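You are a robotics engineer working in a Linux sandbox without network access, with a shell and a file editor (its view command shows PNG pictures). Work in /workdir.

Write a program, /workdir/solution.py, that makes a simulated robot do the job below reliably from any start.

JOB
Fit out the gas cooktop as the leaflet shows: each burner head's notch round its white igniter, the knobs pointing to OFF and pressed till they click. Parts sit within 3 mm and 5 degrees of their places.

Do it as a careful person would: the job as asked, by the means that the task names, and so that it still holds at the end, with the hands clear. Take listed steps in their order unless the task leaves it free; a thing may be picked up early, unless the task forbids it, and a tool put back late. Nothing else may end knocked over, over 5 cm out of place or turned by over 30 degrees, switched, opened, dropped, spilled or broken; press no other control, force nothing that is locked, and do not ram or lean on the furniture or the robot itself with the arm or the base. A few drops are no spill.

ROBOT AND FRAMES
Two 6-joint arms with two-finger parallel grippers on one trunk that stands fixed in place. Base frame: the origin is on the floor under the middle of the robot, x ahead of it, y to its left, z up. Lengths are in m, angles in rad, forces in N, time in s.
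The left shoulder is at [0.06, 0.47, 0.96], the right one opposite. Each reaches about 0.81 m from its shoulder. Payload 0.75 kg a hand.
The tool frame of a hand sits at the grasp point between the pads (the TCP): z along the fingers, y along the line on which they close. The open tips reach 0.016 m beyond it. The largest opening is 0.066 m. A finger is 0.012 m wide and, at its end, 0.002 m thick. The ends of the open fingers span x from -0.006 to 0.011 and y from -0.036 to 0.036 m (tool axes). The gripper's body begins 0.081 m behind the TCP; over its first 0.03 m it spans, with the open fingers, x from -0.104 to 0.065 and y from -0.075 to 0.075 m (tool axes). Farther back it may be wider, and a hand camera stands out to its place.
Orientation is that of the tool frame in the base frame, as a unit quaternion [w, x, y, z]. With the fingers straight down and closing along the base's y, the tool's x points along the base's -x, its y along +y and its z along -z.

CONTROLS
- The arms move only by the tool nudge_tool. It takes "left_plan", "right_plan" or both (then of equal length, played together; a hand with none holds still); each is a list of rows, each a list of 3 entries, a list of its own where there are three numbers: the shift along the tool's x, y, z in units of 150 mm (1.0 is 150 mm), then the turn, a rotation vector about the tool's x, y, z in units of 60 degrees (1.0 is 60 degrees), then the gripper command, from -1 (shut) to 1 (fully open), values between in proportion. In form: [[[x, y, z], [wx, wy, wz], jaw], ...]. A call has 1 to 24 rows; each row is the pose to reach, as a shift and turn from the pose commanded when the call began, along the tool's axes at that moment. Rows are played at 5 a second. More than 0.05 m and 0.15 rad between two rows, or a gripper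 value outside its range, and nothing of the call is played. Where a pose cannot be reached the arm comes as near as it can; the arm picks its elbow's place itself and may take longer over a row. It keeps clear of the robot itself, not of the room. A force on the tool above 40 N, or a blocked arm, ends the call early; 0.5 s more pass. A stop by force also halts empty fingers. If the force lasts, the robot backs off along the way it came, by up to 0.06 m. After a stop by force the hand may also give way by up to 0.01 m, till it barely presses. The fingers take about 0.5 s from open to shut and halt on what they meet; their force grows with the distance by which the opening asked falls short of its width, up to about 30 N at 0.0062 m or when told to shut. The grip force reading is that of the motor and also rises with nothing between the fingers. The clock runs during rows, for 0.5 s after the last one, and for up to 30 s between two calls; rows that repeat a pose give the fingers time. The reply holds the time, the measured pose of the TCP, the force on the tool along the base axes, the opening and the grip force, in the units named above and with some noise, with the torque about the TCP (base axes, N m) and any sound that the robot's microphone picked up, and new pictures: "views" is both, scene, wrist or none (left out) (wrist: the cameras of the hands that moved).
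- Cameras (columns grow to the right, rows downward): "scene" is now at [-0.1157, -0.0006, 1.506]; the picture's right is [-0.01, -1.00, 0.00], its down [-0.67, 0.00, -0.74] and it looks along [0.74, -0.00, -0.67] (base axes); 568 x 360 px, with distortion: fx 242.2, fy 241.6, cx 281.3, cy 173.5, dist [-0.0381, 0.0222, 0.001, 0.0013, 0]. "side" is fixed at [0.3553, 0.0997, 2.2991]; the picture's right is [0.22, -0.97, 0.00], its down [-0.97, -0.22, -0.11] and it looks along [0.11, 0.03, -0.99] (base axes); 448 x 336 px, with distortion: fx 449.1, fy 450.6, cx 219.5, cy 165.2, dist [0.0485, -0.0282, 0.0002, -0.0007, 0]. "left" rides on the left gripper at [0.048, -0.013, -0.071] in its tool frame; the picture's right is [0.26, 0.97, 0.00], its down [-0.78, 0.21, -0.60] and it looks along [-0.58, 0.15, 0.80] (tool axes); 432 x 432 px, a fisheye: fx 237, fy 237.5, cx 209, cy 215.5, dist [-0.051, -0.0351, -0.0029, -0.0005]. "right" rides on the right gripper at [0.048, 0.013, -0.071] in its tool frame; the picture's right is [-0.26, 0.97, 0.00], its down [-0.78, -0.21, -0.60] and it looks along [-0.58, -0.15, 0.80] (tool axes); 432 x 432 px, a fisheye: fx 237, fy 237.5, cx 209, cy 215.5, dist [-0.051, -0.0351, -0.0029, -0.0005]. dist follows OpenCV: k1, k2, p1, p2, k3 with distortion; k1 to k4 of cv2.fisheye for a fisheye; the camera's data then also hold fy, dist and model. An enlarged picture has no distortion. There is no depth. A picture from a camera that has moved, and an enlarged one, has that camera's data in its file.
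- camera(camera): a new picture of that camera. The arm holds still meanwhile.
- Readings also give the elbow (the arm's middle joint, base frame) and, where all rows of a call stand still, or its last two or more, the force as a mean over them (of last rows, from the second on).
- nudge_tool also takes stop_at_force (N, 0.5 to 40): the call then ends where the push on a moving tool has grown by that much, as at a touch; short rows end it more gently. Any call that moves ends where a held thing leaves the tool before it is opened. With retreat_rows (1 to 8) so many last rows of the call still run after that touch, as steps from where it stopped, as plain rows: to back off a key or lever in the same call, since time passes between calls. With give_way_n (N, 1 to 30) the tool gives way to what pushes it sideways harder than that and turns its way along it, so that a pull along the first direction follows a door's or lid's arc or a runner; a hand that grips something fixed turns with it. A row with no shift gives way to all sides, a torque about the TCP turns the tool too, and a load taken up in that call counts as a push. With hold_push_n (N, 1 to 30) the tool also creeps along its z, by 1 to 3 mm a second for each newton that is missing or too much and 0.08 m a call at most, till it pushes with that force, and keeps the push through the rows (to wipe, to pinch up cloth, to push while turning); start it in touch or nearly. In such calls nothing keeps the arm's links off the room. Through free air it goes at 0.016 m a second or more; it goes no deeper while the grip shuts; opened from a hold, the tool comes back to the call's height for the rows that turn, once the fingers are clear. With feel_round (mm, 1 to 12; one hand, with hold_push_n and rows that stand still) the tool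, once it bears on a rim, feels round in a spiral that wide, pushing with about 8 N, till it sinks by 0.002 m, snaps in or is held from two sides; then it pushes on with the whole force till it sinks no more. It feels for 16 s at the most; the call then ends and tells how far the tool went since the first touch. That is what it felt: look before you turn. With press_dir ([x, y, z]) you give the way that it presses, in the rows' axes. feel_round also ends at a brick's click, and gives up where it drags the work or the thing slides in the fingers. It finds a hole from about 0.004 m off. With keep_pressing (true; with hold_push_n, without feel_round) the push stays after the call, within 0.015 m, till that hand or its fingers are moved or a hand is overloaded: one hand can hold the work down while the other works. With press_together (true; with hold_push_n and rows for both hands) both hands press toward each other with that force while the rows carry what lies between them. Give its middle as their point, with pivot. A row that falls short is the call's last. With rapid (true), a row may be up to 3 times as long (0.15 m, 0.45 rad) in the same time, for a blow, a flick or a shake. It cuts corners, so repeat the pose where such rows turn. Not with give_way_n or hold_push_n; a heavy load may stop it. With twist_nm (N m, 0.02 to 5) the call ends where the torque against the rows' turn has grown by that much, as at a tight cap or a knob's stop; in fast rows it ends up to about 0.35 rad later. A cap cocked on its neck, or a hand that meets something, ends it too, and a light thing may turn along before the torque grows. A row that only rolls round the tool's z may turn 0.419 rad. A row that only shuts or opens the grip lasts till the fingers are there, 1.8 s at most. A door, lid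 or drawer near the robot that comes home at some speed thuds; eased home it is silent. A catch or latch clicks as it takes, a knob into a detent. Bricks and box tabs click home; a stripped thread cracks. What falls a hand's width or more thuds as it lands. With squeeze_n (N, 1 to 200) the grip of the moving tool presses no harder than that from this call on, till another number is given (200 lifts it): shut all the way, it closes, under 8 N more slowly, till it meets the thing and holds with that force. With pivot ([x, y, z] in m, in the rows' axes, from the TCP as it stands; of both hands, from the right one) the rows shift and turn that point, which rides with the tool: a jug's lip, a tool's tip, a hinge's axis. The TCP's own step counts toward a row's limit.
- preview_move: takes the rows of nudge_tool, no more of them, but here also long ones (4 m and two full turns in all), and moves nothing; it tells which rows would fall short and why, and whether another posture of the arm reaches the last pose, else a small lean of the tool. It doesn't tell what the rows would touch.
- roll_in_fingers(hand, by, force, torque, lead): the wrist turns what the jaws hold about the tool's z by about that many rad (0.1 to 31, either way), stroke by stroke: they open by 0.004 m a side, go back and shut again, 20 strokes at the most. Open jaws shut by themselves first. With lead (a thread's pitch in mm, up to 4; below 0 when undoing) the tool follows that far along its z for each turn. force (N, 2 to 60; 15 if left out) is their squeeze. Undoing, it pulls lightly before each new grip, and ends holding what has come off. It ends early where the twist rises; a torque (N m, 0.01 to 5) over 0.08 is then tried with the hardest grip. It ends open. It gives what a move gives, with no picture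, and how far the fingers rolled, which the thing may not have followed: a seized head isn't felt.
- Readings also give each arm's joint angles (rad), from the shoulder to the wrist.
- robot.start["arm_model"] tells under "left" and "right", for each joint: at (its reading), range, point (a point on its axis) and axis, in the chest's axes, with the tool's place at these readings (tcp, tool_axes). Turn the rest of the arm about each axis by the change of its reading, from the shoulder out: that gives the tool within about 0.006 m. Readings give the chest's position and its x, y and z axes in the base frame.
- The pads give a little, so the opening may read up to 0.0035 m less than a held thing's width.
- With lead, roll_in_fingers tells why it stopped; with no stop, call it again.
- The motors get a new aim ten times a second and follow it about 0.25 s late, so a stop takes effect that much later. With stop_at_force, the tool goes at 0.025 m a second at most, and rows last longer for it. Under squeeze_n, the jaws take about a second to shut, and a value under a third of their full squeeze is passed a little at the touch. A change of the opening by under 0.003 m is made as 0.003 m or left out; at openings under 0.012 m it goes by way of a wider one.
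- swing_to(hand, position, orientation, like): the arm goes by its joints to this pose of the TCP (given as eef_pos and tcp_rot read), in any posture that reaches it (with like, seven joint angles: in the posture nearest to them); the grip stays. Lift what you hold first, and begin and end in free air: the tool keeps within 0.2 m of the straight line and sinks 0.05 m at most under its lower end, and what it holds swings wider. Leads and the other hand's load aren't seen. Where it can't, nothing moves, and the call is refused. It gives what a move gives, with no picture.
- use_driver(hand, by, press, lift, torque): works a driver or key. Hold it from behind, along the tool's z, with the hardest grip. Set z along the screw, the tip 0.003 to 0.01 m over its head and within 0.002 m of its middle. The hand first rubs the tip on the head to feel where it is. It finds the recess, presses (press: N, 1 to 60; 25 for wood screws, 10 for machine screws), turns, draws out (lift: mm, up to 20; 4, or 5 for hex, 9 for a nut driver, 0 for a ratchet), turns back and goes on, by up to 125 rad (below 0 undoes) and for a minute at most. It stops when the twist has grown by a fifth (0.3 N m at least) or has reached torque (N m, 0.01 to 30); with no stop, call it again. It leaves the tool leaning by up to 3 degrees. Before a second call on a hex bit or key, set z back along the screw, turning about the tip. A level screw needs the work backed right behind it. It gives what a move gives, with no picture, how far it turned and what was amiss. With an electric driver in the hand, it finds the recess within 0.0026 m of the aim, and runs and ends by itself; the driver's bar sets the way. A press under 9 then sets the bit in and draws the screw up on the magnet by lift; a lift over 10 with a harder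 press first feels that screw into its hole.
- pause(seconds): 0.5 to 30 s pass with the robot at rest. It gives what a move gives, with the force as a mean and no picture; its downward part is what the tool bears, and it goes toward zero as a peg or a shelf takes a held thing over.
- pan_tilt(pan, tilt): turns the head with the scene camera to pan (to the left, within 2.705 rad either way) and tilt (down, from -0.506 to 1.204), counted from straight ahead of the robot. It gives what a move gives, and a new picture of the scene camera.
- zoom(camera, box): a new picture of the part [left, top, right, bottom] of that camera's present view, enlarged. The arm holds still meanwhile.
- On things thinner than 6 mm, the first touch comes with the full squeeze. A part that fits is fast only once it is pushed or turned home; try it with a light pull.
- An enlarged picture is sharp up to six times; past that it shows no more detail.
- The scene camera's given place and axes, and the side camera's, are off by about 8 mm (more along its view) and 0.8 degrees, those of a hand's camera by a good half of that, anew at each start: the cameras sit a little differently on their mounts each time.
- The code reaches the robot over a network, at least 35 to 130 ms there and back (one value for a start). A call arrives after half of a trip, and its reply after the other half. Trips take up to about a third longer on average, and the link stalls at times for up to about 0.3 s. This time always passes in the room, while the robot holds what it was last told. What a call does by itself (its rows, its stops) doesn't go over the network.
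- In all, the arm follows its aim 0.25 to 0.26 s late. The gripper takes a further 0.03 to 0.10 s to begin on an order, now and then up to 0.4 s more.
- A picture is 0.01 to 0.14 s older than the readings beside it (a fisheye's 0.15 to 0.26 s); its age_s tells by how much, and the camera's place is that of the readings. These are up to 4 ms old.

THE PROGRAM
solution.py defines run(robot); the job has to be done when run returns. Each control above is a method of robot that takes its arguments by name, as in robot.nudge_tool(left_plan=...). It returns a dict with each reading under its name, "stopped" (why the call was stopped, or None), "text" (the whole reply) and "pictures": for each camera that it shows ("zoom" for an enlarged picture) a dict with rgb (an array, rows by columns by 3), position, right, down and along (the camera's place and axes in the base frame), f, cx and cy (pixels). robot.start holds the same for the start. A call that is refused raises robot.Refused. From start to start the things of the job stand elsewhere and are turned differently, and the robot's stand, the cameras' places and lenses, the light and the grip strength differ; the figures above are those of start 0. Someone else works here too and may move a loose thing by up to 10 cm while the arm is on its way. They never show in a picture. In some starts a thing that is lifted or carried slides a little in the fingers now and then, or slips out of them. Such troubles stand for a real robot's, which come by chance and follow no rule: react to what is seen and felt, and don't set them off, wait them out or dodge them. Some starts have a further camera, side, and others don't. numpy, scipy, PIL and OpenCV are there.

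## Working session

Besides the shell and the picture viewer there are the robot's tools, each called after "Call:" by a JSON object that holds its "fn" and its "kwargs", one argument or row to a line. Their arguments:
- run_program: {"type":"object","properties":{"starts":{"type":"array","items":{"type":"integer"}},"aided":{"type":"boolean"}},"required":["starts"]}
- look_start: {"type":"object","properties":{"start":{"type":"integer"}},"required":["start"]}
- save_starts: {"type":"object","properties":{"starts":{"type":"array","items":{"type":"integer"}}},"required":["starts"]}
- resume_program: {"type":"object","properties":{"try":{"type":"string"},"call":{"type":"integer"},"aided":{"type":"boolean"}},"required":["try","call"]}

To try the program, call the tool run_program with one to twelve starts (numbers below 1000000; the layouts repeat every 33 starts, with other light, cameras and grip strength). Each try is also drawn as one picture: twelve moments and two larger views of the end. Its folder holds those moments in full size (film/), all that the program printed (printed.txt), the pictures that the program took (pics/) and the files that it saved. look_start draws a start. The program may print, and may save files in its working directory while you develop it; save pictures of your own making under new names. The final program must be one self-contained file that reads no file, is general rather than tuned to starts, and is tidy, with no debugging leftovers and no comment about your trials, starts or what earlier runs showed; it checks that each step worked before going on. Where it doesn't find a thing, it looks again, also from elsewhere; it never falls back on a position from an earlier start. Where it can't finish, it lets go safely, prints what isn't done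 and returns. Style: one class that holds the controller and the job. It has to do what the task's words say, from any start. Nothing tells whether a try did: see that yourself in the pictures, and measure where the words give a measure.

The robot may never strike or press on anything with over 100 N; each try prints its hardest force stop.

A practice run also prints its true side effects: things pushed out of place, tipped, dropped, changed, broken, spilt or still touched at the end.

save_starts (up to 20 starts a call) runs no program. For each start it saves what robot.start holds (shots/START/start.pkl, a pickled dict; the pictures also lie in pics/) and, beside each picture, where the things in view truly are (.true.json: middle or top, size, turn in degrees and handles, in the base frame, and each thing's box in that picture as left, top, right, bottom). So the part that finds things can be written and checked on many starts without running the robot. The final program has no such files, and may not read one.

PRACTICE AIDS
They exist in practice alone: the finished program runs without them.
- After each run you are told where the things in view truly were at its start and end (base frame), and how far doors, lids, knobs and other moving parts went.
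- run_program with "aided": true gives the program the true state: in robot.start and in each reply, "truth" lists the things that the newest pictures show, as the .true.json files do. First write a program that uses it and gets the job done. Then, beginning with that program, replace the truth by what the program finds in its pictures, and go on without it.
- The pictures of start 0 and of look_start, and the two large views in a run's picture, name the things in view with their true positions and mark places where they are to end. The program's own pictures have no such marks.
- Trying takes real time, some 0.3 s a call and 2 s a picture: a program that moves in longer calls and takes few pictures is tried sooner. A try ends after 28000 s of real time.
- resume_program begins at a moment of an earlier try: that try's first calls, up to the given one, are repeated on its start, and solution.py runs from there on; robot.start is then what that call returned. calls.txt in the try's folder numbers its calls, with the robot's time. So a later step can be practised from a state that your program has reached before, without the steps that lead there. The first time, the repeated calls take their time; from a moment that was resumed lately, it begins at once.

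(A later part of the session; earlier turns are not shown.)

```bash
cd /workdir; cat src/c_parts.py src/d_move.py
```

```text
# ---------------------------------------------------------------- the things, in mm
# The cooktop's origin is the middle of its plate; x points away from the knobs, y toward the large burner.
# A part's origin is the middle of its foot; x points along a head's notch and a knob's white line.

TABLE = 0.74
PLATE = 46
BURNERS = {'large': (28, 118), 'small': (28, -118)}
STEMS = ((-99.8, 45), (-99.8, -45))
LEG = 77.9
CORNERS = [(1, 1), (-1, 1), (-1, -1), (1, -1)]


def cooktop_shape():
    sockets = [tube(5.8, 9.2, 0, 3.9, x + a * LEG, y + b * LEG) for x, y in BURNERS.values() for a, b in CORNERS]
    black = sockets + [tube(0, 10.9, 0, 4.3, x, y) for x, y in STEMS]
    solids = black + [box(115, 210, -PLATE, -4), box(134.8, 229.6, -4, -1.4), box(131, 226, -1.4, 0)]
    solids += [tube(0, 3, 0, 21.5, x, y) for x, y in STEMS]
    edges = [black_edges(solid, 20) for solid in black]
    rim = [(134.8 * a, 229.6 * b, -1.4) for a, b in CORNERS]
    edges += [line(rim[i - 1], rim[i], 16) for i in range(4)]
    for (x, y), radius in zip(BURNERS.values(), (29.5, 24.5)):
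        solids += [tube(0, 34, 0, 4, x, y), tube(11.7, radius, 0, 15.5, x, y), tube(0, 2, 0, 28.5, x + 5 - radius, y)]
    return Record(name='cooktop', solids=solids, outlined=black, edges=np.vstack(edges))


def underside(solids, room):
    """Points all over the lower faces of the solids, with so much room under those that bear nothing."""
    points = []
    for is_box, x, y, a, b, low, _ in solids / np.r_[1, np.full(6, MM)]:
        low = max(low - room, 0)
        if is_box:
            points += [(x + i, y + j, low) for i, j in grid(span(a, min(a, 8)), span(b, min(b, 8)))]
        else:
            points += [p for r in np.linspace(b, a, int((b - a) / 8) + 1) for p in circle(r, low, x, y, 4 + int(r))[:, :3] / MM]
    return (np.array(points) - [0, 0, np.min(points, 0)[2]]) * MM


def part_shape(name, solids, edges, face, holds, **more):
    """Face: points on its top. Mark: the edges that tell its turn. Period: the turn after which it is the same,
    0 if round. Pegs: the points that have to meet their holes. Depth: how far they sink in. Clear: the height
    at which it passes over its place. Reach: how far from the shoulder that place may be."""
    shape = Record(name=name, solids=solids, outlined=solids, face=face[:, :3], mark=None, period=0.0, brass=False,
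                   pegs=np.zeros((1, 3)), radius=max(np.hypot(s[1], s[2]) + s[4] for s in solids),
                   height=max(s[6] for s in solids), holds=np.array([h[0] for h in holds]),
                   effort=np.array([h[1] for h in holds]), sole=underside(solids, 4), bottom=underside(solids, 0),
                   weight=0.0, reach=1.0, blur=0.002)
    vars(shape).update(more)
    shape.plain = np.vstack(edges)
    shape.edges = shape.plain if shape.mark is None else np.vstack([shape.plain, shape.mark])
    return shape


def pinch(point, orientation):
    """Tool pose that has the point between the pads, 5 mm from the tips."""
    return shift(*np.array(point) * MM) @ orientation @ shift(-0.003, 0, -0.011)


def disc_holds(lowest, avoid=()):
    """Holds across the diameter, with the tips no lower than that, each with a cost."""
    holds = []
    for azimuth in np.arange(0, 360, 15):
        if any(abs(wrap(azimuth + 90 - angle, 180)) < 25 for angle in avoid):
            continue
        for lean in np.array([-18, -9, 0, 9, 17, 24, 30, 35, 40, 45, 49]) * DEG:
            z = lowest + 5 * (np.cos(lean) + abs(np.sin(lean)))
            holds.append((pinch((0, 0, z), aim(azimuth * DEG, lean)), 6 * lean ** 2 + 3 * max(0, -lean)))
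    return holds


def ring_shape():
    solids = [tube(34.7, 56, 1.3, 3), tube(56.5, 59, 4, 8), tube(59, 61.5, 8, 12.6), tube(61.2, 64.2, 12.6, 14.2)]
    edges = [circle(64.2, z, count=64, shows=GLOSSY) for z in (12.6, 14.2)] + [circle(61.2, 14.2), circle(55.7, 3)]
    edges += [circle(34.7, z, shows=GLOSSY) for z in (1.3, 3)]
    holds = [(turn('z', azimuth * DEG) @ pinch((-60.3, 0, 10), aim(0, 27 * DEG, roll * DEG)), 0.0)
             for azimuth in np.arange(0, 360, 15) for roll in (-90, 90)]
    return part_shape('drip ring', solids, edges, circle(46, 3.5, count=12), holds, width=0.003, opening=0.022,
                      squeeze=30, depth=0.005, clear=0.028, reach=0.745)


def head_shape(size, radius):
    solids = [tube(14.4, radius, 17.3, 23.6), tube(0, radius, 10, 17.3), tube(0, 11, 0, 10)]
    edges = [circle(radius, 23.6), circle(14.4, 24), circle(14.4, 17.3), circle(7.8, 17.3, count=32),
             circle(radius, 17), circle(radius, 10, shows=GLOSSY)]
    notch = [(radius - 0.5, 4.1, 24), (radius - 8.2, 4.1, 24), (radius - 8.2, -4.1, 24), (radius - 0.5, -4.1, 24)]
    return part_shape(size + ' burner head', solids, edges, circle(19, 24, count=12), disc_holds(12.5, [0]),
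                      mark=np.vstack([line(a, b, 6) for a, b in zip(notch, notch[1:])]), period=2 * np.pi, brass=True,
                      pegs=np.array([(0, 0, 0), (radius - 5, 0, 10)]) * MM, width=2 * radius * MM,
                      opening=MAX_OPENING, squeeze=20, depth=0.0096, clear=0.013, reach=0.71)


def cap_shape(size, radius):
    solids = [tube(0, radius, 5.8, 12.6), tube(0, 13.5, 0, 5.8)]
    edges = [circle(radius, 5.8, count=64, shows=GLOSSY), circle(radius, 12.6, count=64)]
    return part_shape(size + ' burner cap', solids, edges, circle(radius - 6, 12, count=12), disc_holds(4.5),
                      width=2 * radius * MM, opening=MAX_OPENING, squeeze=14, depth=0.006, clear=0.007, height=0.014,
                      blur=0.025)


def grate_shape():
    frame = [box(82.2, 3.85, 37.4, 45.5, 0, side * LEG) for side in (1, -1)]
    frame += [box(3.85, 82.2, 37.4, 45.5, side * LEG, 0) for side in (1, -1)]
    prongs = [box(29.5, 3.07, 42.1, 51, side * 52.1, 0) for side in (1, -1)]
    prongs += [box(3.07, 29.5, 42.1, 51, 0, side * 52.1) for side in (1, -1)]
    legs = [tube(0, 4.17, 0, 37.4, a * LEG, b * LEG) for a, b in CORNERS]
    edges = [black_edges(bar, 14) for bar in frame] + [black_edges(bar, 8) for bar in prongs]
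    edges += [black_edges(leg, 8) for leg in legs] + [flanks(4.17, 0, 37.4, a * LEG, b * LEG) for a, b in CORNERS]
    face = np.array([(a * x, b * y, 44) for a, b in CORNERS for x, y in ((LEG, 40), (40, LEG), (50, 0), (0, 50))])
    holds = [(turn('z', quarter * np.pi / 2) @ pinch((-29, 0, 46), aim(0, lean * DEG)), (lean / 15 - 3) ** 2)
             for quarter in range(4) for lean in (9, 17, 24, 30, 35, 40, 45, 50)]
    return part_shape('grate', frame + prongs + legs, edges, face * MM, holds, period=np.pi / 2, radius=0.116,
                      pegs=np.array([(a * LEG, b * LEG, 0) for a, b in CORNERS]) * MM, width=0.006, opening=0.026,
                      squeeze=200, depth=0.0035, clear=0.004, weight=0.5, reach=0.66)


def handle_shape(holds, width, opening):
    """Holds by which something is drawn along without being lifted."""
    return Record(holds=np.array([h[0] for h in holds]), effort=np.array([h[1] for h in holds]), width=width,
                  opening=opening, clear=0.0, weight=0.0)


def bezel_shape():
    edges = [circle(23.45, 7.6), circle(11.5, 7.6)] + [circle(r, 0.2, count=20, shows=GLOSSY) for r in (11.5, 23.45)]
    return part_shape('bezel', [tube(11.5, 23.45, 0.2, 7.6)], edges, circle(17, 8, count=12), disc_holds(1.2),
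                      width=0.047, opening=0.062, squeeze=14, depth=0.005, clear=0.030, blur=0.006)


def knob_shape():
    edges = [circle(16.9, 23.4, shows=GLOSSY), circle(18, 0, shows=GLOSSY)]
    stripe = [(15, 1.75, 24.5), (1.7, 1.75, 24.5), (1.7, -1.75, 24.5), (15, -1.75, 24.5)]
    mark = np.vstack([line(a, b, count) for a, b, count in zip(stripe, stripe[1:], (10, 2, 10))])
    return part_shape('knob', [tube(0, 16.9, 0, 23.4), tube(0, 18, 0, 1)], edges, circle(10, 24, count=12),
                      disc_holds(9, [0]), mark=mark, period=2 * np.pi, width=0.035, opening=0.052, squeeze=200,
                      depth=0.0135, clear=0.018, height=0.025)


COOKTOP, RING, GRATE, BEZEL, KNOB = cooktop_shape(), ring_shape(), grate_shape(), bezel_shape(), knob_shape()
HEADS = {'large': head_shape('large', 29.7), 'small': head_shape('small', 24.7)}
CAPS = {'large': cap_shape('large', 30), 'small': cap_shape('small', 25)}
STEM_HANDLE, BURNER_HANDLE = handle_shape(disc_holds(9), 0.006, 0.026), handle_shape(disc_holds(6), 0.049, MAX_OPENING)
FRAME_HANDLE = handle_shape([(turn('z', quarter * np.pi / 2) @ pinch((-42, side * LEG, 42), aim(0, lean * DEG)), lean / 20)
                             for quarter in range(4) for side in (1, -1) for lean in (17, 30, 40, 47)], 0.008, 0.026)
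LEAFLET = [box(60, 250, -PLATE, top, front + 60, 15) for front, top in ((165, 5), (190, 60), (220, 130), (255, 220))]

# The leaflet's steps: the part, and its place as x, y, z and turn on the cooktop.
STEPS = ([(RING, (*BURNERS[size], 0, 0)) for size in BURNERS]
         + [(HEADS[size], (*BURNERS[size], 6, 180)) for size in BURNERS]
         + [(CAPS[size], (*BURNERS[size], 24, 0)) for size in BURNERS]
         + [(GRATE, (*BURNERS[size], 0, 0)) for size in BURNERS]
         + [(BEZEL, (*stem, 0, 0)) for stem in STEMS] + [(KNOB, (*stem, 8, 0)) for stem in STEMS])

# A finger, from the line on which the tips meet: its pointed end and its root, as convex hulls.
FINGER = [np.array([(8, 0, 16), (-2, 0, 16), (8, 1.6, 16), (-2, 1.6, 16), (17, 21.5, -28), (-25, 6, -50),
                    (10, 3, -35), (-20, 30, -50)]) * MM,
          np.array([(16, 3, -30), (16, 32, -30), (22, 3, -40), (22, 32, -40), (20, 3, -60), (20, 45, -60),
                    (-35, 6, -66), (-35, 45, -66)]) * MM]


def finger_tips(opening):
    return np.array([(0.003, side * opening / 2, 0.016) for side in (1, -1)])


def finger_points(opening):
    """Points all through the hulls of both fingers, in the tool frame."""
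    share = np.linspace(0, 1, 6)[:, None, None, None]
    filled = [(hull[:, None] * share + hull * (1 - share)).reshape(-1, 3) for hull in FINGER]
    return [(points + [0, opening / 2, 0]) * [1, side, 1] for points in filled for side in (1, -1)]


def finger_edges(opening):
    edges = []
    for side in (1, -1):
        y = opening / 2 / MM - 0.1
        back, tip, far = (8, side * (y + 1.6), 15.8), (8, side * y, 15.8), (-1.9, side * y, 15.8)
        outline = np.vstack([line((15.1, side * (y + 17.6), -20), back, 20), line(tip, far, 12),
                             line(far, (-21.6, side * (y + 5.5), -40), 20)])
        outline[:, 6] = side
        edges.append(outline)
    return np.vstack(edges)


def hand_points(opening):
    """Points on the outside of the fingers, and on the gripper's body with its camera."""
    fingers = [(x, side * (opening / 2 / MM + y), z) for side in (1, -1)
               for z, xs, ys in ((16, (-2, 3, 8), (0, 1.6)), (6, (-5, 10), (0, 6)), (-10, (-11, 13), (2, 13)),
                                 (-30, (-18, 18), (4, 30)), (-60, (-28, 22), (4, 45))) for x in xs for y in ys]
    body = [(x, y, z) for x in (-104, -60, -20, 20) for y in (-75, -40, 0, 40, 75) for z in (-81, -111)
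            if x > -100 or abs(y) < 50]
    body += [(x, y, z) for x, z in ((40, -64), (66, -78)) for y in (-30, -10, 10, 30)]
    return np.array(fingers) * MM, np.array(body) * MM


class CooktopFitter:
    """Drives both arms by what the cameras show, and works through the leaflet's steps. A step that goes otherwise
    than planned raises RuntimeError; the job then looks at everything again and plans anew."""

    def __init__(self, robot):
        self.robot = robot
        self.troubles = (RuntimeError, ValueError, robot.Refused)
        self.reading = robot.start
        self.command = {hand: self.read_pose(hand) for hand in HANDS}
        self.target = dict(self.command)
        self.heading = {hand: np.zeros(6) for hand in HANDS}
        self.jaw = dict.fromkeys(HANDS, MAX_OPENING)
        self.parked = dict.fromkeys(HANDS, False)
        self.offsets = {hand: np.zeros(6) for hand in HANDS}
        self.mount = {}
        self.scene = self.scene_fix = None
        self.hob = self.hob_home = None
        self.table = self.leaflet = None
        self.parts = [Record(shape=shape, place=flat(x * MM, y * MM, z * MM, yaw * DEG), pose=None, last=None, fitted=False)
                      for shape, (x, y, z, yaw) in STEPS]
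        self.decoys, self.pushes, self.reviewed = [], 0, True
        self.held = None

    # ------------------------------------------------------------ readings and motion

    def call(self, control, **arguments):
        reply = getattr(self.robot, control)(**arguments)
        if 'left_eef_pos' in reply:
            self.reading = reply
        return reply

    def read_pose(self, hand):
        T = shift(*self.reading[hand + '_eef_pos'])
        T[:3, :3] = Rotation.from_quat(np.roll(self.reading[hand + '_tcp_rot'], -1)).as_matrix()
        return T

    def opening(self, hand):
        return self.reading[hand + '_opening']

    @staticmethod
    def rejoint(hand, T, offsets):
        """The pose that the tool takes when these angles are added to its joints."""
        q = inverse(hand, T)
        return forward(hand, q + offsets) @ inv(forward(hand, q)) @ T

    def tool(self, hand):
        """Where the tool truly is."""
        return self.rejoint(hand, self.read_pose(hand), self.offsets[hand])

    def load_of(self, hand):
        return self.held.part.shape.weight if self.held and self.held.hand == hand else 0.0

    def order_for(self, hand, before, T):
        """The pose to command so that the tool goes on from one true pose to the next, against sag and friction."""
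        start, q = inverse(hand, np.array([before, T]))
        self.heading[hand] = np.clip(self.heading[hand] + (q - start) / (0.06 * DEG), -1, 1)
        sag, friction = joint_lag(q, self.load_of(hand))
        return forward(hand, np.clip(q + self.heading[hand] * friction - sag - self.offsets[hand], *JOINT_STOPS))

    def play(self, hand, poses, opening=None, **options):
        """Takes the tool through the poses, with rows between them where they lie far apart."""
        if opening is not None:
            self.jaw[hand] = opening
        self.parked[hand] = False
        rows = []
        for pose in poses:
            before, step = self.target[hand], gap(pose, self.target[hand])
            lifting = -np.diff(inverse(hand, np.array([before, pose]))[:, 1])[0] if self.load_of(hand) else 0.0
            count = int(max(norm(step[:3]) / 0.04, norm(step[3:]) / 0.12, lifting / (1.2 * DEG))) + 1
            for share in np.arange(1, count + 1) / count:
                T = nudged(before, step * share)
                rows += self.bridge(rows[-1] if rows else self.command[hand], self.order_for(hand, self.target[hand], T))
                self.target[hand] = T
        jaw = float(np.clip(2 * self.jaw[hand] / MAX_OPENING - 1, -1, 1))
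        for first in range(0, len(rows), 24):
            steps = [untwist(inv(self.command[hand]) @ row) for row in rows[first:first + 24]]
            plan = [[(s[:3] / 0.15).tolist(), (s[3:] / (60 * DEG)).tolist(), jaw] for s in steps]
            reply = self.call('nudge_tool', **{hand + '_plan': plan}, **options)
            self.command[hand] = rows[first + len(steps) - 1]
            if reply['stopped'] or 'reach' in reply['text'] or 'commanded pose is now' in reply['text']:
                self.command[hand], self.target[hand] = self.read_pose(hand), self.tool(hand)
                raise RuntimeError(reply['stopped'] or 'a pose was out of reach')
        return reply

    @staticmethod
    def bridge(before, pose):
        """Rows from one commanded pose to the next, none of them too long."""
        step = gap(pose, before)
        count = int(max(norm(step[:3]) / 0.049, norm(step[3:]) / 0.147)) + 1
        return [nudged(before, step * (i + 1) / count) for i in range(count)]

    def set_jaw(self, hand, opening, **options):
        self.play(hand, [self.target[hand]] * 2, opening, **options)

    def relax(self, hand):
        """Takes back whatever the tool presses with, and leaves it where it is."""
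        self.target[hand], self.heading[hand] = self.tool(hand), np.zeros(6)
        self.play(hand, [self.target[hand]] * 2)

    def glide(self, hand, way, step=0.005, **options):
        """Moves the tool by a shift in the base axes, in short rows."""
        shares = np.linspace(0, 1, int(norm(way) / step) + 2)[1:]
        return self.play(hand, list(shift(*np.outer(way, shares)) @ self.target[hand]), **options)

    def rise(self, hand, height):
        """Straight up by so much, and back toward the shoulder as far as the reach demands."""
        self.glide(hand, gap(within_reach(hand, shift(z=height) @ self.target[hand]), self.target[hand])[:3], 0.012)

    def travel(self, hand, T, opening=None):
        """Takes the empty hand to T by its joints, high enough to pass over everything."""
        ends = inverse(hand, np.array([self.target[hand], T]))
        heights, points = self.height_map(margin=0.012), np.vstack(hand_points(MAX_OPENING))
        count = int(np.abs(ends[1] - ends[0]).max() / 0.12) + 2
        line_of = np.linspace(0, 1, count + 1)[:, None]
        for lift in np.arange(0, 0.4, 0.025):
            raised = ends - [0, lift, 0, 0, 0, 0]
            path = forward(hand, raised[0] + (raised[1] - raised[0]) * line_of)
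            if self.clearance(heights, path, points).min() > 0.025:
                break
        self.play(hand, ([path[0]] if lift else []) + list(path) + [T] * 3, opening)

    def park(self, hand):
        if not self.parked[hand]:
            self.travel(hand, self.parking_pose(hand))
            self.parked[hand] = True

    @staticmethod
    def parking_pose(hand):
        return shift(*SHOULDER[hand]) @ turn('z', 0.5 if hand == 'left' else 0.08) @ shift(0.27, 0, 0.09) @ DOWN

    def swing_home(self, hand):
        """Parks the arm from free air by an absolute move, after which its commanded pose is known for certain."""
        T, mirror = self.parking_pose(hand), -1 if hand == 'left' else 1
        q = inverse(hand, T)
        reply = self.call('swing_to', hand=hand, position=T[:3, 3].tolist(),
                          orientation=np.roll(Rotation.from_matrix(T[:3, :3]).as_quat(), 1).tolist(),
                          like=[mirror * q[0], q[1], 0.0, q[2], mirror * q[3], q[4], mirror * q[5]])
        self.command[hand] = self.read_pose(hand) if reply['stopped'] else T
        self.target[hand] = self.tool(hand)
        self.parked[hand] = not reply['stopped']

    def miss(self, hand, T, points):
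        """How far these points of the tool frame are from where they would be at pose T."""
        return apply(self.tool(hand), points) - apply(T, points)

    def settle(self, hand, T, points, tolerance, headroom=0.01, tries=10):
        """Comes down onto T from so far above. The joints stick, so each gets a run-up from the same side
        every time, which makes the error repeat; it is taken off the next approach."""
        goal = T
        for attempt in range(tries):
            way = shift(z=np.linspace(headroom, 0, int(headroom / 0.005) + 2)) @ goal
            above, q = inverse(hand, way[[0, -1]])
            side = np.where(np.abs(above - q) > 0.2 * DEG, np.sign(above - q), [1, -1, -1, 1, 1, 1])
            self.play(hand, [way[0], self.rejoint(hand, way[0], side * 0.5 * DEG), *way])
            error = self.miss(hand, T, points)
            sideways = norm(error[:, :2], axis=1).max()
            if sideways < tolerance * (1 + 0.12 * attempt) and np.abs(error[:, 2]).max() < 0.0025 + tolerance:
                return True
            change = gap(T, self.tool(hand)) * (0.8 if sideways > 0.003 else 1 / (2 + attempt / 2))
            change[2] = np.clip(change[2], -0.003, 0.008)
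            goal = nudged(goal, change)
        return False
```

```bash
cd /workdir; cat src/e_see.py
```

```text
    # ------------------------------------------------------------ the model of the table

    def pose_of(self, part):
        return self.hob @ part.pose if part.fitted else part.pose

    def obstacles(self, without=None):
        return [(COOKTOP.solids, self.hob)] + [
            (part.shape.solids, self.pose_of(part)) for part in self.parts
            if part is not without and part.pose is not None and not (self.held and part is self.held.part)]

    def height_map(self, margin, without=None, leaflet=True, more=()):
        """Top of whatever stands within the margin of each 2 mm cell; x from 0 to 1.1 m, y from -0.7 to 1.1 m."""
        heights = np.full((900, 550), self.hob[2, 3] - PLATE * MM, np.float32)
        heights[:, :90] = 0.84
        outlines = []
        for solids, T in self.obstacles(without) + [(LEAFLET, self.leaflet)] * leaflet + list(more):
            for is_box, x, y, a, b, _, high in solids:
                outline = np.array([(a * i, b * j, 0) for i, j in CORNERS]) if is_box else circle(b / MM, 0)[:, :3]
                loops = [outline] + ([outline * a / b] if a and not is_box else [])
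                outlines.append((T[2, 3] + high, [apply(T, loop + [x, y, 0])[:, :2] for loop in loops]))
        for top, loops in sorted(outlines, key=lambda item: item[0]):
            cv2.fillPoly(heights, [((loop + [0, 0.7]) * 8000).astype(np.int32) for loop in loops], float(top), shift=4)
        size = 2 * int(margin / 0.002) + 1
        return cv2.dilate(heights, cv2.getStructuringElement(cv2.MORPH_ELLIPSE, (size, size)))

    @staticmethod
    def clearance(heights, poses, points):
        """Least height of the points over the map, for each pose."""
        P = apply(poses, points)
        return (P[..., 2] - sample(heights, (P[..., :2] + [0, 0.7]) * 500)).min(-1)

    def resting_poses(self, part, around):
        """The poses in which a part would come to rest within 0.1 m of a pose, on whatever lies there."""
        shape, heights, poses = part.shape, self.height_map(0, part, False), []
        near = grid(span(0.102, 0.003), span(0.102, 0.003), span(12, 4) * DEG if shape is GRATE else [0.0])
        for x, y, yaw in (chunk.T for chunk in np.array_split(near, len(near) // 60 + 1)):
            T = shift(around[0, 3] + x, around[1, 3] + y)[:, None] @ TILTS @ turn('z', yaw_of(around) + yaw)[:, None]
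            T[..., 2, 3] = -self.clearance(heights, T, shape.bottom[::len(shape.bottom) // 120 + 1])
            poses.append(T[np.arange(len(T)), np.argmin(T[..., 2, 3] + 0.004 * (1 - T[..., 2, 2]), axis=1)])
        return np.vstack(poses)

    # ------------------------------------------------------------ the head camera

    def scene_view(self):
        """The whole table as one sharp picture, put together from four enlarged ones."""
        if self.scene is None:
            self.scene = self.call('pan_tilt', pan=0.23, tilt=0.8)['pictures']['scene']
        whole = make_view(self.scene, camera_pose(self.scene))
        corners = project(whole, grid([0.2, 0.92], [-0.52, 0.9], [TABLE]))
        low, high = np.maximum(corners.min(0), 0), np.minimum(corners.max(0), np.array(whole.valid.shape[::-1]) - 1)
        scale = 700 / self.scene['f']
        centre, size = (whole.centre - low) * scale, ((high - low) * scale).astype(int)
        mosaic = np.zeros((size[1], size[0], 3), np.uint8)
        for corner in grid([0, 0.48], [0, 0.48]):
            box_pixels = np.r_[low + corner * (high - low), low + (corner + 0.52) * (high - low)]
            tile = self.call('zoom', camera='scene', box=box_pixels.round().astype(int).tolist())['pictures']['zoom']
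            ratio = 700 / tile['f']
            warp = np.c_[np.eye(2) * ratio, centre - ratio * np.array([tile['cx'], tile['cy']])]
            cv2.warpAffine(np.asarray(tile['rgb'], np.uint8), warp, tuple(size.tolist()), mosaic, cv2.INTER_LINEAR,
                           cv2.BORDER_TRANSPARENT)
        view = make_view(dict(rgb=mosaic, f=700, cx=centre[0], cy=centre[1]), camera_pose(tile))
        table = project(view, grid(np.linspace(0.36, 0.8, 40), np.linspace(-0.35, 0.7, 80), [TABLE]))
        light = view.log.mean(2)
        view.blue -= np.percentile(sample(view.blue, table), 35)
        view.brass, view.grey = view.blue < -0.12, (view.blue > 0.14) | (light < np.median(sample(light, table)) - 0.5)
        return view

    def hob_edges(self, view, T):
        """What shows of the cooktop at pose T, with the parts on it and in the hand in the way."""
        others = [(part.shape.solids, T @ part.pose) for part in self.parts if part.fitted]
        return visible_edges(view, COOKTOP, T, others + getattr(view, 'in_hand', []))

    def find_hob(self, view):
        """Looks for the cooktop anywhere in the head camera's view."""
        level = TABLE + PLATE * MM
        places = grid(np.arange(0.38, 0.8, 0.008), np.arange(-0.15, 0.45, 0.008), np.arange(0, 180, 3) * DEG)
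        rim = np.array([(x * a, y * b, 0) for x, y in ((120, 215), (120, 100), (120, 0), (0, 215)) for a, b in CORNERS])
        inner, outer = rim * MM, (rim + 45 * np.sign(rim) * (np.abs(rim) > 110)) * MM
        steel = np.clip(view.blue / 0.25, 0, 1)
        scores = np.concatenate([
            sample(steel, project(view, apply(T, inner))).mean(1) - sample(steel, project(view, apply(T, outer))).mean(1)
            for T in (flat(c[:, 0], c[:, 1], level, c[:, 2]) for c in np.array_split(places, 40))])
        x, y, yaw = places[np.argmax(scores)]
        near = grid(span(0.036, 0.003), span(0.027, 0.003), span(6, 1) * DEG)
        fits = []
        for side in (0, np.pi):
            poses = flat(x + near[:, 0], y + near[:, 1], level, yaw + side + near[:, 2])
            scores = sweep(view, self.hob_edges(view, poses[len(poses) // 2]), poses, 0.002)
            fits += [track(view, lambda T: self.hob_edges(view, T), poses[i], poses[i], [0.02] * 3 + [0.03] * 3,
                           (4, 4, 3, 2, 2, 2)) for i in np.argsort(-scores)[:2]]
        best = max(fits, key=lambda fit: fit.count)
        if best.support < 0.4:
            raise RuntimeError('the cooktop is not to be seen')
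        return best.pose

    @staticmethod
    def peaks(view, shape, poses, count):
        """The few poses, well apart, in which the shape's colour and edges suit the view best; each with its score."""
        poses = poses[sample(view.valid, project(view, poses[:, :3, 3])) > 0]
        poses = poses[colour_share(view, shape, poses) > 0.65]
        if not len(poses):
            return []
        edges = visible_edges(view, shape, flat(*poses[:, :3, 3].mean(0), yaw_of(poses[0])), edges=shape.plain)
        scores, found = sweep(view, edges, poses, 0.002), []
        for _ in range(count):
            found.append((scores.max(), poses[np.argmax(scores)]))
            scores[norm(poses[:, :2, 3] - found[-1][1][:2, 3], axis=1) < 0.015] = -1
        return found

    def table_peaks(self, view, shape, tiles):
        """Peaks for a shape that stands upright on the table, in square tiles round the given points."""
        level, found = self.hob[2, 3] - PLATE * MM, []
        heights = cv2.erode(self.height_map(0), np.ones((7, 7), np.uint8))
        step, yaws = (0.003, np.arange(0, 90, 3) * DEG) if shape is GRATE else (0.002, [0.0])
        for x, y in tiles:
            places = grid(x + span(0.06, step), y + span(0.06, step), yaws)
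            places = places[sample(heights, (places[:, :2] + [0, 0.7]) * 500) < level + 0.03]
            found += self.peaks(view, shape, flat(places[:, 0], places[:, 1], level, places[:, 2]), 3)
        return found

    @staticmethod
    def fit_at(view, shape, T, others):
        """Fit of a shape that rests at about T, with a score; None if it would be mostly hidden there."""
        if len(visible_edges(view, shape, T, others)) <= 0.5 * len(visible_edges(view, shape, T)):
            return None
        spread = [0.005, 0.005, 0.002, 0.05, 0.05, 0.1] if tilt_of(T) > DEG else [0.005, 0.005, 0.0005, 0.002, 0.002, 0.1]
        for reaches in ((6, 4, 3) if view.fisheye else (3, 2), (2, 2)):
            T = best_turn(view, shape, T)
            fit = track(view, lambda T: visible_edges(view, shape, T, others), T, T, spread, reaches)
            T = fit.pose
        fit.shape = shape
        fit.score = fit.support + 0.5 * sweep(view, visible_edges(view, shape, T, others), T[None], 0.002)[0]
        return fit

    def candidates(self, view, shape, peaks):
        """Fits at the best of the peaks. Those count less where a hand's camera has looked in vain."""
        fits, others = [], self.obstacles()
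        for score, T in sorted(peaks, key=lambda peak: -peak[0]):
            if score < 0.15 or len(fits) == 7:
                break
            if all(norm(T[:2, 3] - fit.pose[:2, 3]) > 0.012 for fit in fits):
                fits += filter(None, [self.fit_at(view, shape, T, others)])
        for fit in fits:
            fit.score -= 0.2 * sum(name == shape.name and norm(fit.pose[:2, 3] - spot) < 0.012 for name, spot in self.decoys)
        return fits

    def assign(self, fits, parts):
        """Shares out the free spots that the fits lie on among the parts, so that they score best in all;
        a spot counts more for a part that was last near it."""
        spots = [part.pose[:2, 3] for part in self.parts if part.pose is not None and not part.fitted]
        taken, scores, best = len(spots), np.zeros((len(parts), len(self.parts) + len(fits))), {}
        for fit in sorted((fit for fit in fits if fit.score > 0.8), key=lambda fit: -fit.score):
            spots.append(fit.pose[:2, 3])
            spot = np.argmax(norm(np.array(spots) - spots[-1], axis=1) < 0.03)
            for index, part in enumerate(parts):
                score = fit.score - (0 if part.last is None else min(norm(fit.pose[:2, 3] - part.last[:2, 3]), 0.3))
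                if part.shape is fit.shape and spot >= taken and score > scores[index, spot]:
                    scores[index, spot], best[index, spot] = score, fit.pose
        for index, spot in zip(*linear_sum_assignment(-scores)):
            parts[index].pose = best.get((index, spot))

    def survey(self):
        """Finds the cooktop and all loose parts with the head camera, the arms out of the way."""
        view = self.scene_view()
        seen = self.find_hob(view)
        level = TABLE + PLATE * MM if self.hob is None else self.hob[2, 3]
        upright = seen if self.hob is None else self.scene_fix @ seen
        self.hob = flat(*upright[:2, 3], level, yaw_of(upright))
        self.scene_fix = self.hob @ inv(seen)
        view.pose = self.scene_fix @ view.pose
        if self.leaflet is None:
            self.leaflet = flat(*self.hob[:3, 3], 0)
        for part in self.parts:
            if part.pose is not None and not part.fitted and part.pose[2, 3] < level - (PLATE - 3) * MM:
                fit = self.fit_at(view, part.shape, part.pose, self.obstacles(part))
                if fit and fit.score < 0.7:
                    part.pose, part.last = None, part.pose
        missing, fits = [part for part in self.parts if part.pose is None], []
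        tiles = grid(np.arange(0.26, 0.9, 0.12), np.arange(-0.44, 0.9, 0.12))
        for shape in {part.shape.name: part.shape for part in missing}.values():
            fits += self.candidates(view, shape, self.table_peaks(view, shape, tiles))
        self.assign(fits, missing)
        self.pair_up()

    def pair_up(self):
        """Of two like parts, the one farther left is for the place farther left."""
        for a, b in zip(self.parts[::2], self.parts[1::2]):
            if a.shape is b.shape and not (a.fitted or b.fitted or a.pose is None or b.pose is None):
                if (a.pose[1, 3] > b.pose[1, 3]) != (self.hob[0, 0] > 0):
                    a.pose, b.pose = b.pose, a.pose

    # ------------------------------------------------------------ the hand cameras

    def hand_view(self, hand, picture=None, reading=None):
        """The hand camera's view, with the fingers blanked out."""
        picture = picture or self.call('camera', camera=hand)['pictures'][hand]
        tool = self.rejoint(hand, self.read_pose(hand) if reading is None else reading, self.offsets[hand])
        view = make_view(picture, tool @ self.mount[hand])
        view.tool, view.in_hand = tool, []
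        fingers = np.zeros_like(view.valid)
        for points in finger_points(self.opening(hand)):
            cv2.fillConvexPoly(fingers, cv2.convexHull(project(view, apply(tool, points)).astype(np.int32)), 1)
        view.valid &= 1 - cv2.dilate(fingers, np.ones((7, 7), np.uint8))
        return view

    def find_mount(self, hand, shots):
        """Place of the camera on the gripper, from the outline of the open fingers."""
        picture, reading = shots[0]
        view = make_view(dict(picture, rgb=np.mean([shot[0]['rgb'] for shot in shots], 0)),
                         inv(reading) @ camera_pose(picture))
        edges, poses = finger_edges(self.opening(hand)), shift(*grid(*[span(0.0165, 0.0015)] * 3).T)
        normals = image_normals(view, edges[:, :3], edges[:, 3:6])[1] * 3 * edges[:, 6:]
        pixels, grey = project(view, apply(poses, edges[:, :3])), view.log.mean(2)
        contrast = np.clip(sample(grey, pixels + normals) - sample(grey, pixels - normals), -0.7, 0.7).mean(1)
        fit = track(view, lambda T: edges, poses[np.argmax(contrast)], np.eye(4), [0.01] * 6)
        self.mount[hand] = inv(fit.pose) @ view.pose if fit.support > 0.6 else view.pose

    def spot_hob(self, view):
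        """The cooktop in the view of a hand camera whose direction is not yet known well."""
        angles = grid(span(8.4, 0.6), span(8.4, 0.6), span(9, 1.5)) * DEG
        turns = np.tile(np.eye(4), (len(angles), 1, 1))
        turns[:, :3, :3] = Rotation.from_rotvec(angles).as_matrix()
        poses = view.pose @ turns @ inv(view.pose) @ self.hob
        scores = sweep(view, self.hob_edges(view, self.hob), poses, 0.002)
        return max((track(view, lambda T: self.hob_edges(view, T), poses[i], poses[i], [0.02] * 3 + [0.1] * 3,
                          (8, 6, 6, 4, 3, 2, 2)) for i in np.argsort(-scores)[:3]), key=lambda fit: fit.count)

    def calibrate(self):
        """The joint readings are off by fixed angles. Finds them from views of the cooktop in several postures.
        The table is then known to reach as far as the things on it."""
        sightings = []
        for hand in HANDS:
            azimuth, distance = azimuth_of(hand, self.hob[:3, 3]), distance_of(hand, self.hob[:3, 3])
            shots = []
            for aside, back, z, lean, yaw, roll in ((-0.1, 0.0, 0.93, -0.1, 0, -1.1), (-0.2, 0.08, 0.91, 0.25, 0.45, 0),
                                                    (0, 0.2, 0.89, 0.5, 0, 0.2), (0.2, 0.1, 0.91, 0.25, -0.45, 0),
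                                                    (0.08, 0.02, 0.93, 0, 0, 1.1)):
                backs, leans = grid(np.arange(-0.1, 0.45, 0.01), np.arange(-0.2, 0.7, 0.05)).T
                poses = flat(*SHOULDER[hand][:2], z, azimuth + aside) @ shift(distance - backs) @ aim(yaw, leans, roll)
                cost = np.abs(backs - back) + 0.3 * np.abs(leans - lean) + (joint_room(inverse(hand, poses)) < 0.1)
                self.travel(hand, poses[np.argmin(cost)])
                shots.append((self.call('camera', camera=hand)['pictures'][hand], self.read_pose(hand)))
            self.park(hand)
            self.find_mount(hand, shots)
            for picture, reading in shots:
                view = self.hand_view(hand, picture, reading)
                fit = self.spot_hob(view)
                if fit.support > 0.7 and fit.count > 50:
                    spread = inv(fit.weight) + np.diag(np.square([0.0007] * 3 + [0.002] * 3))
                    sightings.append((HANDS.index(hand), reading, inv(reading) @ fit.pose, np.linalg.cholesky(spread)))

        def residuals(x):
            hob, offsets = self.hob @ flat(*x[:4]), x[4:].reshape(2, 6)
            misses = [np.linalg.solve(spread, untwist(inv(self.rejoint(HANDS[i], reading, offsets[i]) @ seen) @ hob))
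                      for i, reading, seen, spread in sightings]
            return np.r_[np.ravel(misses), x / ([0.02, 0.02, 0.01, 0.05] + [0.02, 0.01, 0.01, 0.08, 0.02, 0.08] * 2)]

        if min(sum(s[0] == i for s in sightings) for i in (0, 1)) < 2:
            raise RuntimeError('a hand camera does not show the cooktop')
        x = least_squares(residuals, np.zeros(16), loss='soft_l1', x_scale=0.01).x
        self.offsets = dict(zip(HANDS, x[4:].reshape(2, 6)))
        change = self.hob @ flat(*x[:4]) @ inv(self.hob)
        self.hob, self.scene_fix, self.leaflet = change @ self.hob, change @ self.scene_fix, change @ self.leaflet
        self.hob_home = self.hob
        for part in self.parts:
            if part.pose is not None:
                part.pose = change @ part.pose
        standing = [apply(part.pose, part.shape.sole) for part in self.parts if part.pose is not None]
        self.table = Delaunay(np.vstack(standing + [apply(self.hob, COOKTOP.edges[:, :3])])[:, :2])

    def locate_hob(self, view):
        """The cooktop's pose as this view shows it."""
        spread = [0.004, 0.004, 0.002, 0.004, 0.004, 0.015]
        fit = track(view, lambda T: self.hob_edges(view, T), self.hob, self.hob, spread)
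        if fit.support < 0.75:
            near = grid(span(0.021, 0.0015), span(0.021, 0.0015), span(4.5, 0.75) * DEG)
            poses = self.hob @ flat(near[:, 0], near[:, 1], 0, near[:, 2])
            T = poses[np.argmax(sweep(view, self.hob_edges(view, self.hob), poses, 0.0015))]
            fit = max(fit, track(view, lambda T: self.hob_edges(view, T), T, T, spread), key=lambda f: f.support)
        if fit.support < 0.55:
            raise RuntimeError('the cooktop is not where it was')
        self.hob = flat(*fit.pose[:2, 3], self.hob[2, 3], yaw_of(fit.pose))
        return fit

    def locate_part(self, view, part, expected, wide, askew=False):
        """Fit of a part that rests within so far of the expected pose; askew, it may also be propped up there."""
        shape = part.shape
        others = [(solids, T) for solids, T in self.obstacles(part) if norm(T[:2, 3] - expected[:2, 3]) < 0.3]
        level, free = [0.01, 0.01, 0.001, 0.004, 0.004, 0.1], [0.01, 0.01, 0.003, 0.1, 0.1, 0.1]

        def fit_from(start, spread):
            T = start
            if shape.mark is not None:
                T = track(view, lambda T: visible_edges(view, shape, T, others, shape.plain), T, T, spread, (5, 3)).pose
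                T = best_turn(view, shape, T)
            fit = track(view, lambda T: visible_edges(view, shape, T, others), T,
                        start @ turn('z', yaw_of(inv(start) @ T)), spread, (5, 4, 3, 2, 2, 2), blur=shape.blur)
            fit.support *= colour_share(view, shape, fit.pose) > 0.5
            return fit

        def lowest(T):
            return T[2, 3] - shape.radius * np.sin(tilt_of(T))

        near = grid(span(wide, 0.0015), span(wide, 0.0015), span(6, 1.5) * DEG if shape is GRATE else [0.0])
        poses = expected @ flat(near[:, 0], near[:, 1], 0, near[:, 2])
        best = poses[np.argmax(sweep(view, visible_edges(view, shape, expected, others, shape.plain), poses, 0.002))]
        fits = [fit_from(expected, level), fit_from(best, level)]
        enough = max(fit.support for fit in fits) + 0.03 + 3 * shape.blur
        if askew:
            around = turn('z', np.arange(6) * np.pi / 3)
            propped = around @ shift(-0.002, 0, 0.003) @ turn('y', -0.003 / shape.radius) @ inv(around)
            for start in (expected, best, best @ shift(z=shape.depth), *expected @ propped):
                fit = fit_from(start, free)
                if fit.support > enough and (self.held or lowest(fit.pose) > lowest(expected) - 0.004):
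                    fits.append(fit)
        return max(fits, key=lambda fit: fit.support)

    def look_down(self, point, distance):
        """Points the nearer hand at a point, from at least so far; tells which hand that is."""
        hand = min(HANDS, key=lambda hand: distance_of(hand, point))
        leans, backs = grid(np.arange(0, 55, 5) * DEG, distance + np.arange(0, 0.1, 0.02)).T
        poses = within_reach(hand, shift(*point) @ aim(azimuth_of(hand, point), leans) @ shift(z=-backs))
        close = self.clearance(self.height_map(0.012), poses, np.vstack(hand_points(MAX_OPENING))) < 0.02
        costs = close + backs + 0.01 * leans - np.minimum(joint_room(inverse(hand, poses)), 0.1)
        self.park(HANDS[hand == 'left'])
        self.travel(hand, poses[np.argmin(costs)], MAX_OPENING)
        return hand

    def look_for(self, part):
        """Looks for a part with a hand's camera: where it was last, then on the cooktop and round it."""
        stations = np.array([(0, 120), (0, -120), (90, 320), (90, -320), (-170, 270), (-170, 90), (-170, -90), (-170, -270)])
        for around in [part.last] * (part.last is not None) + list(self.leaflet @ shift(*stations.T * MM)):
            view = self.hand_view(self.look_down(np.r_[around[:2, 3], self.hob[2, 3]], 0.13))
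            peaks = self.table_peaks(view, part.shape, around[:2, 3] + 0.06 * np.array(CORNERS))
            peaks += self.peaks(view, part.shape, self.resting_poses(part, around), 7)
            self.assign(self.candidates(view, part.shape, peaks), [part])
            if part.pose is not None:
                return
        raise RuntimeError(f'the {part.shape.name} is not to be seen')

    def doubt(self, part):
        """Gives up the pose that a part was thought to have."""
        self.decoys.append((part.shape.name, part.pose[:2, 3]))
        part.pose, part.last = None, part.pose

    def locate_held(self, view):
        """Fit of the part in the fingers; it may have slid on the pads or swung about the line on which they close."""
        shape, grip = self.held.part.shape, self.held.grip
        expected = view.tool @ grip
        others = [(solids, T) for solids, T in self.obstacles() if norm(T[:2, 3] - expected[:2, 3]) < 0.2]

        def fit_from(T, reaches):
            return track(view, lambda T: visible_edges(view, shape, T, others), T, T,
                         [0.0015, 0.0007, 0.001, 0.01, 0.02, 0.02], reaches, grip[:3, :3], shape.blur)

        slides = grid(span(24, 3) * DEG, span(0.008, 0.002), span(0.008, 0.002))
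        pad = view.tool @ shift(0.003, 0, 0.011)
        poses = pad @ shift(slides[:, 1], 0, slides[:, 2]) @ turn('y', slides[:, 0]) @ inv(pad) @ expected
        scores = sweep(view, visible_edges(view, shape, expected), poses, 0.0015) - 0.1 * np.abs(slides[:, 0])
        fit = fit_from(expected, (4, 3, 3, 2, 2))
        for other in (fit_from(expected, (8, 6, 4, 3, 2, 2)), fit_from(poses[np.argmax(scores)], (6, 4, 3, 2, 2))):
            fit = other if other.support > fit.support + 0.08 else fit
        if fit.support > 0.45:
            self.held.grip = inv(view.tool) @ fit.pose
        view.in_hand = [(shape.solids, view.tool @ self.held.grip)]
        return fit
```

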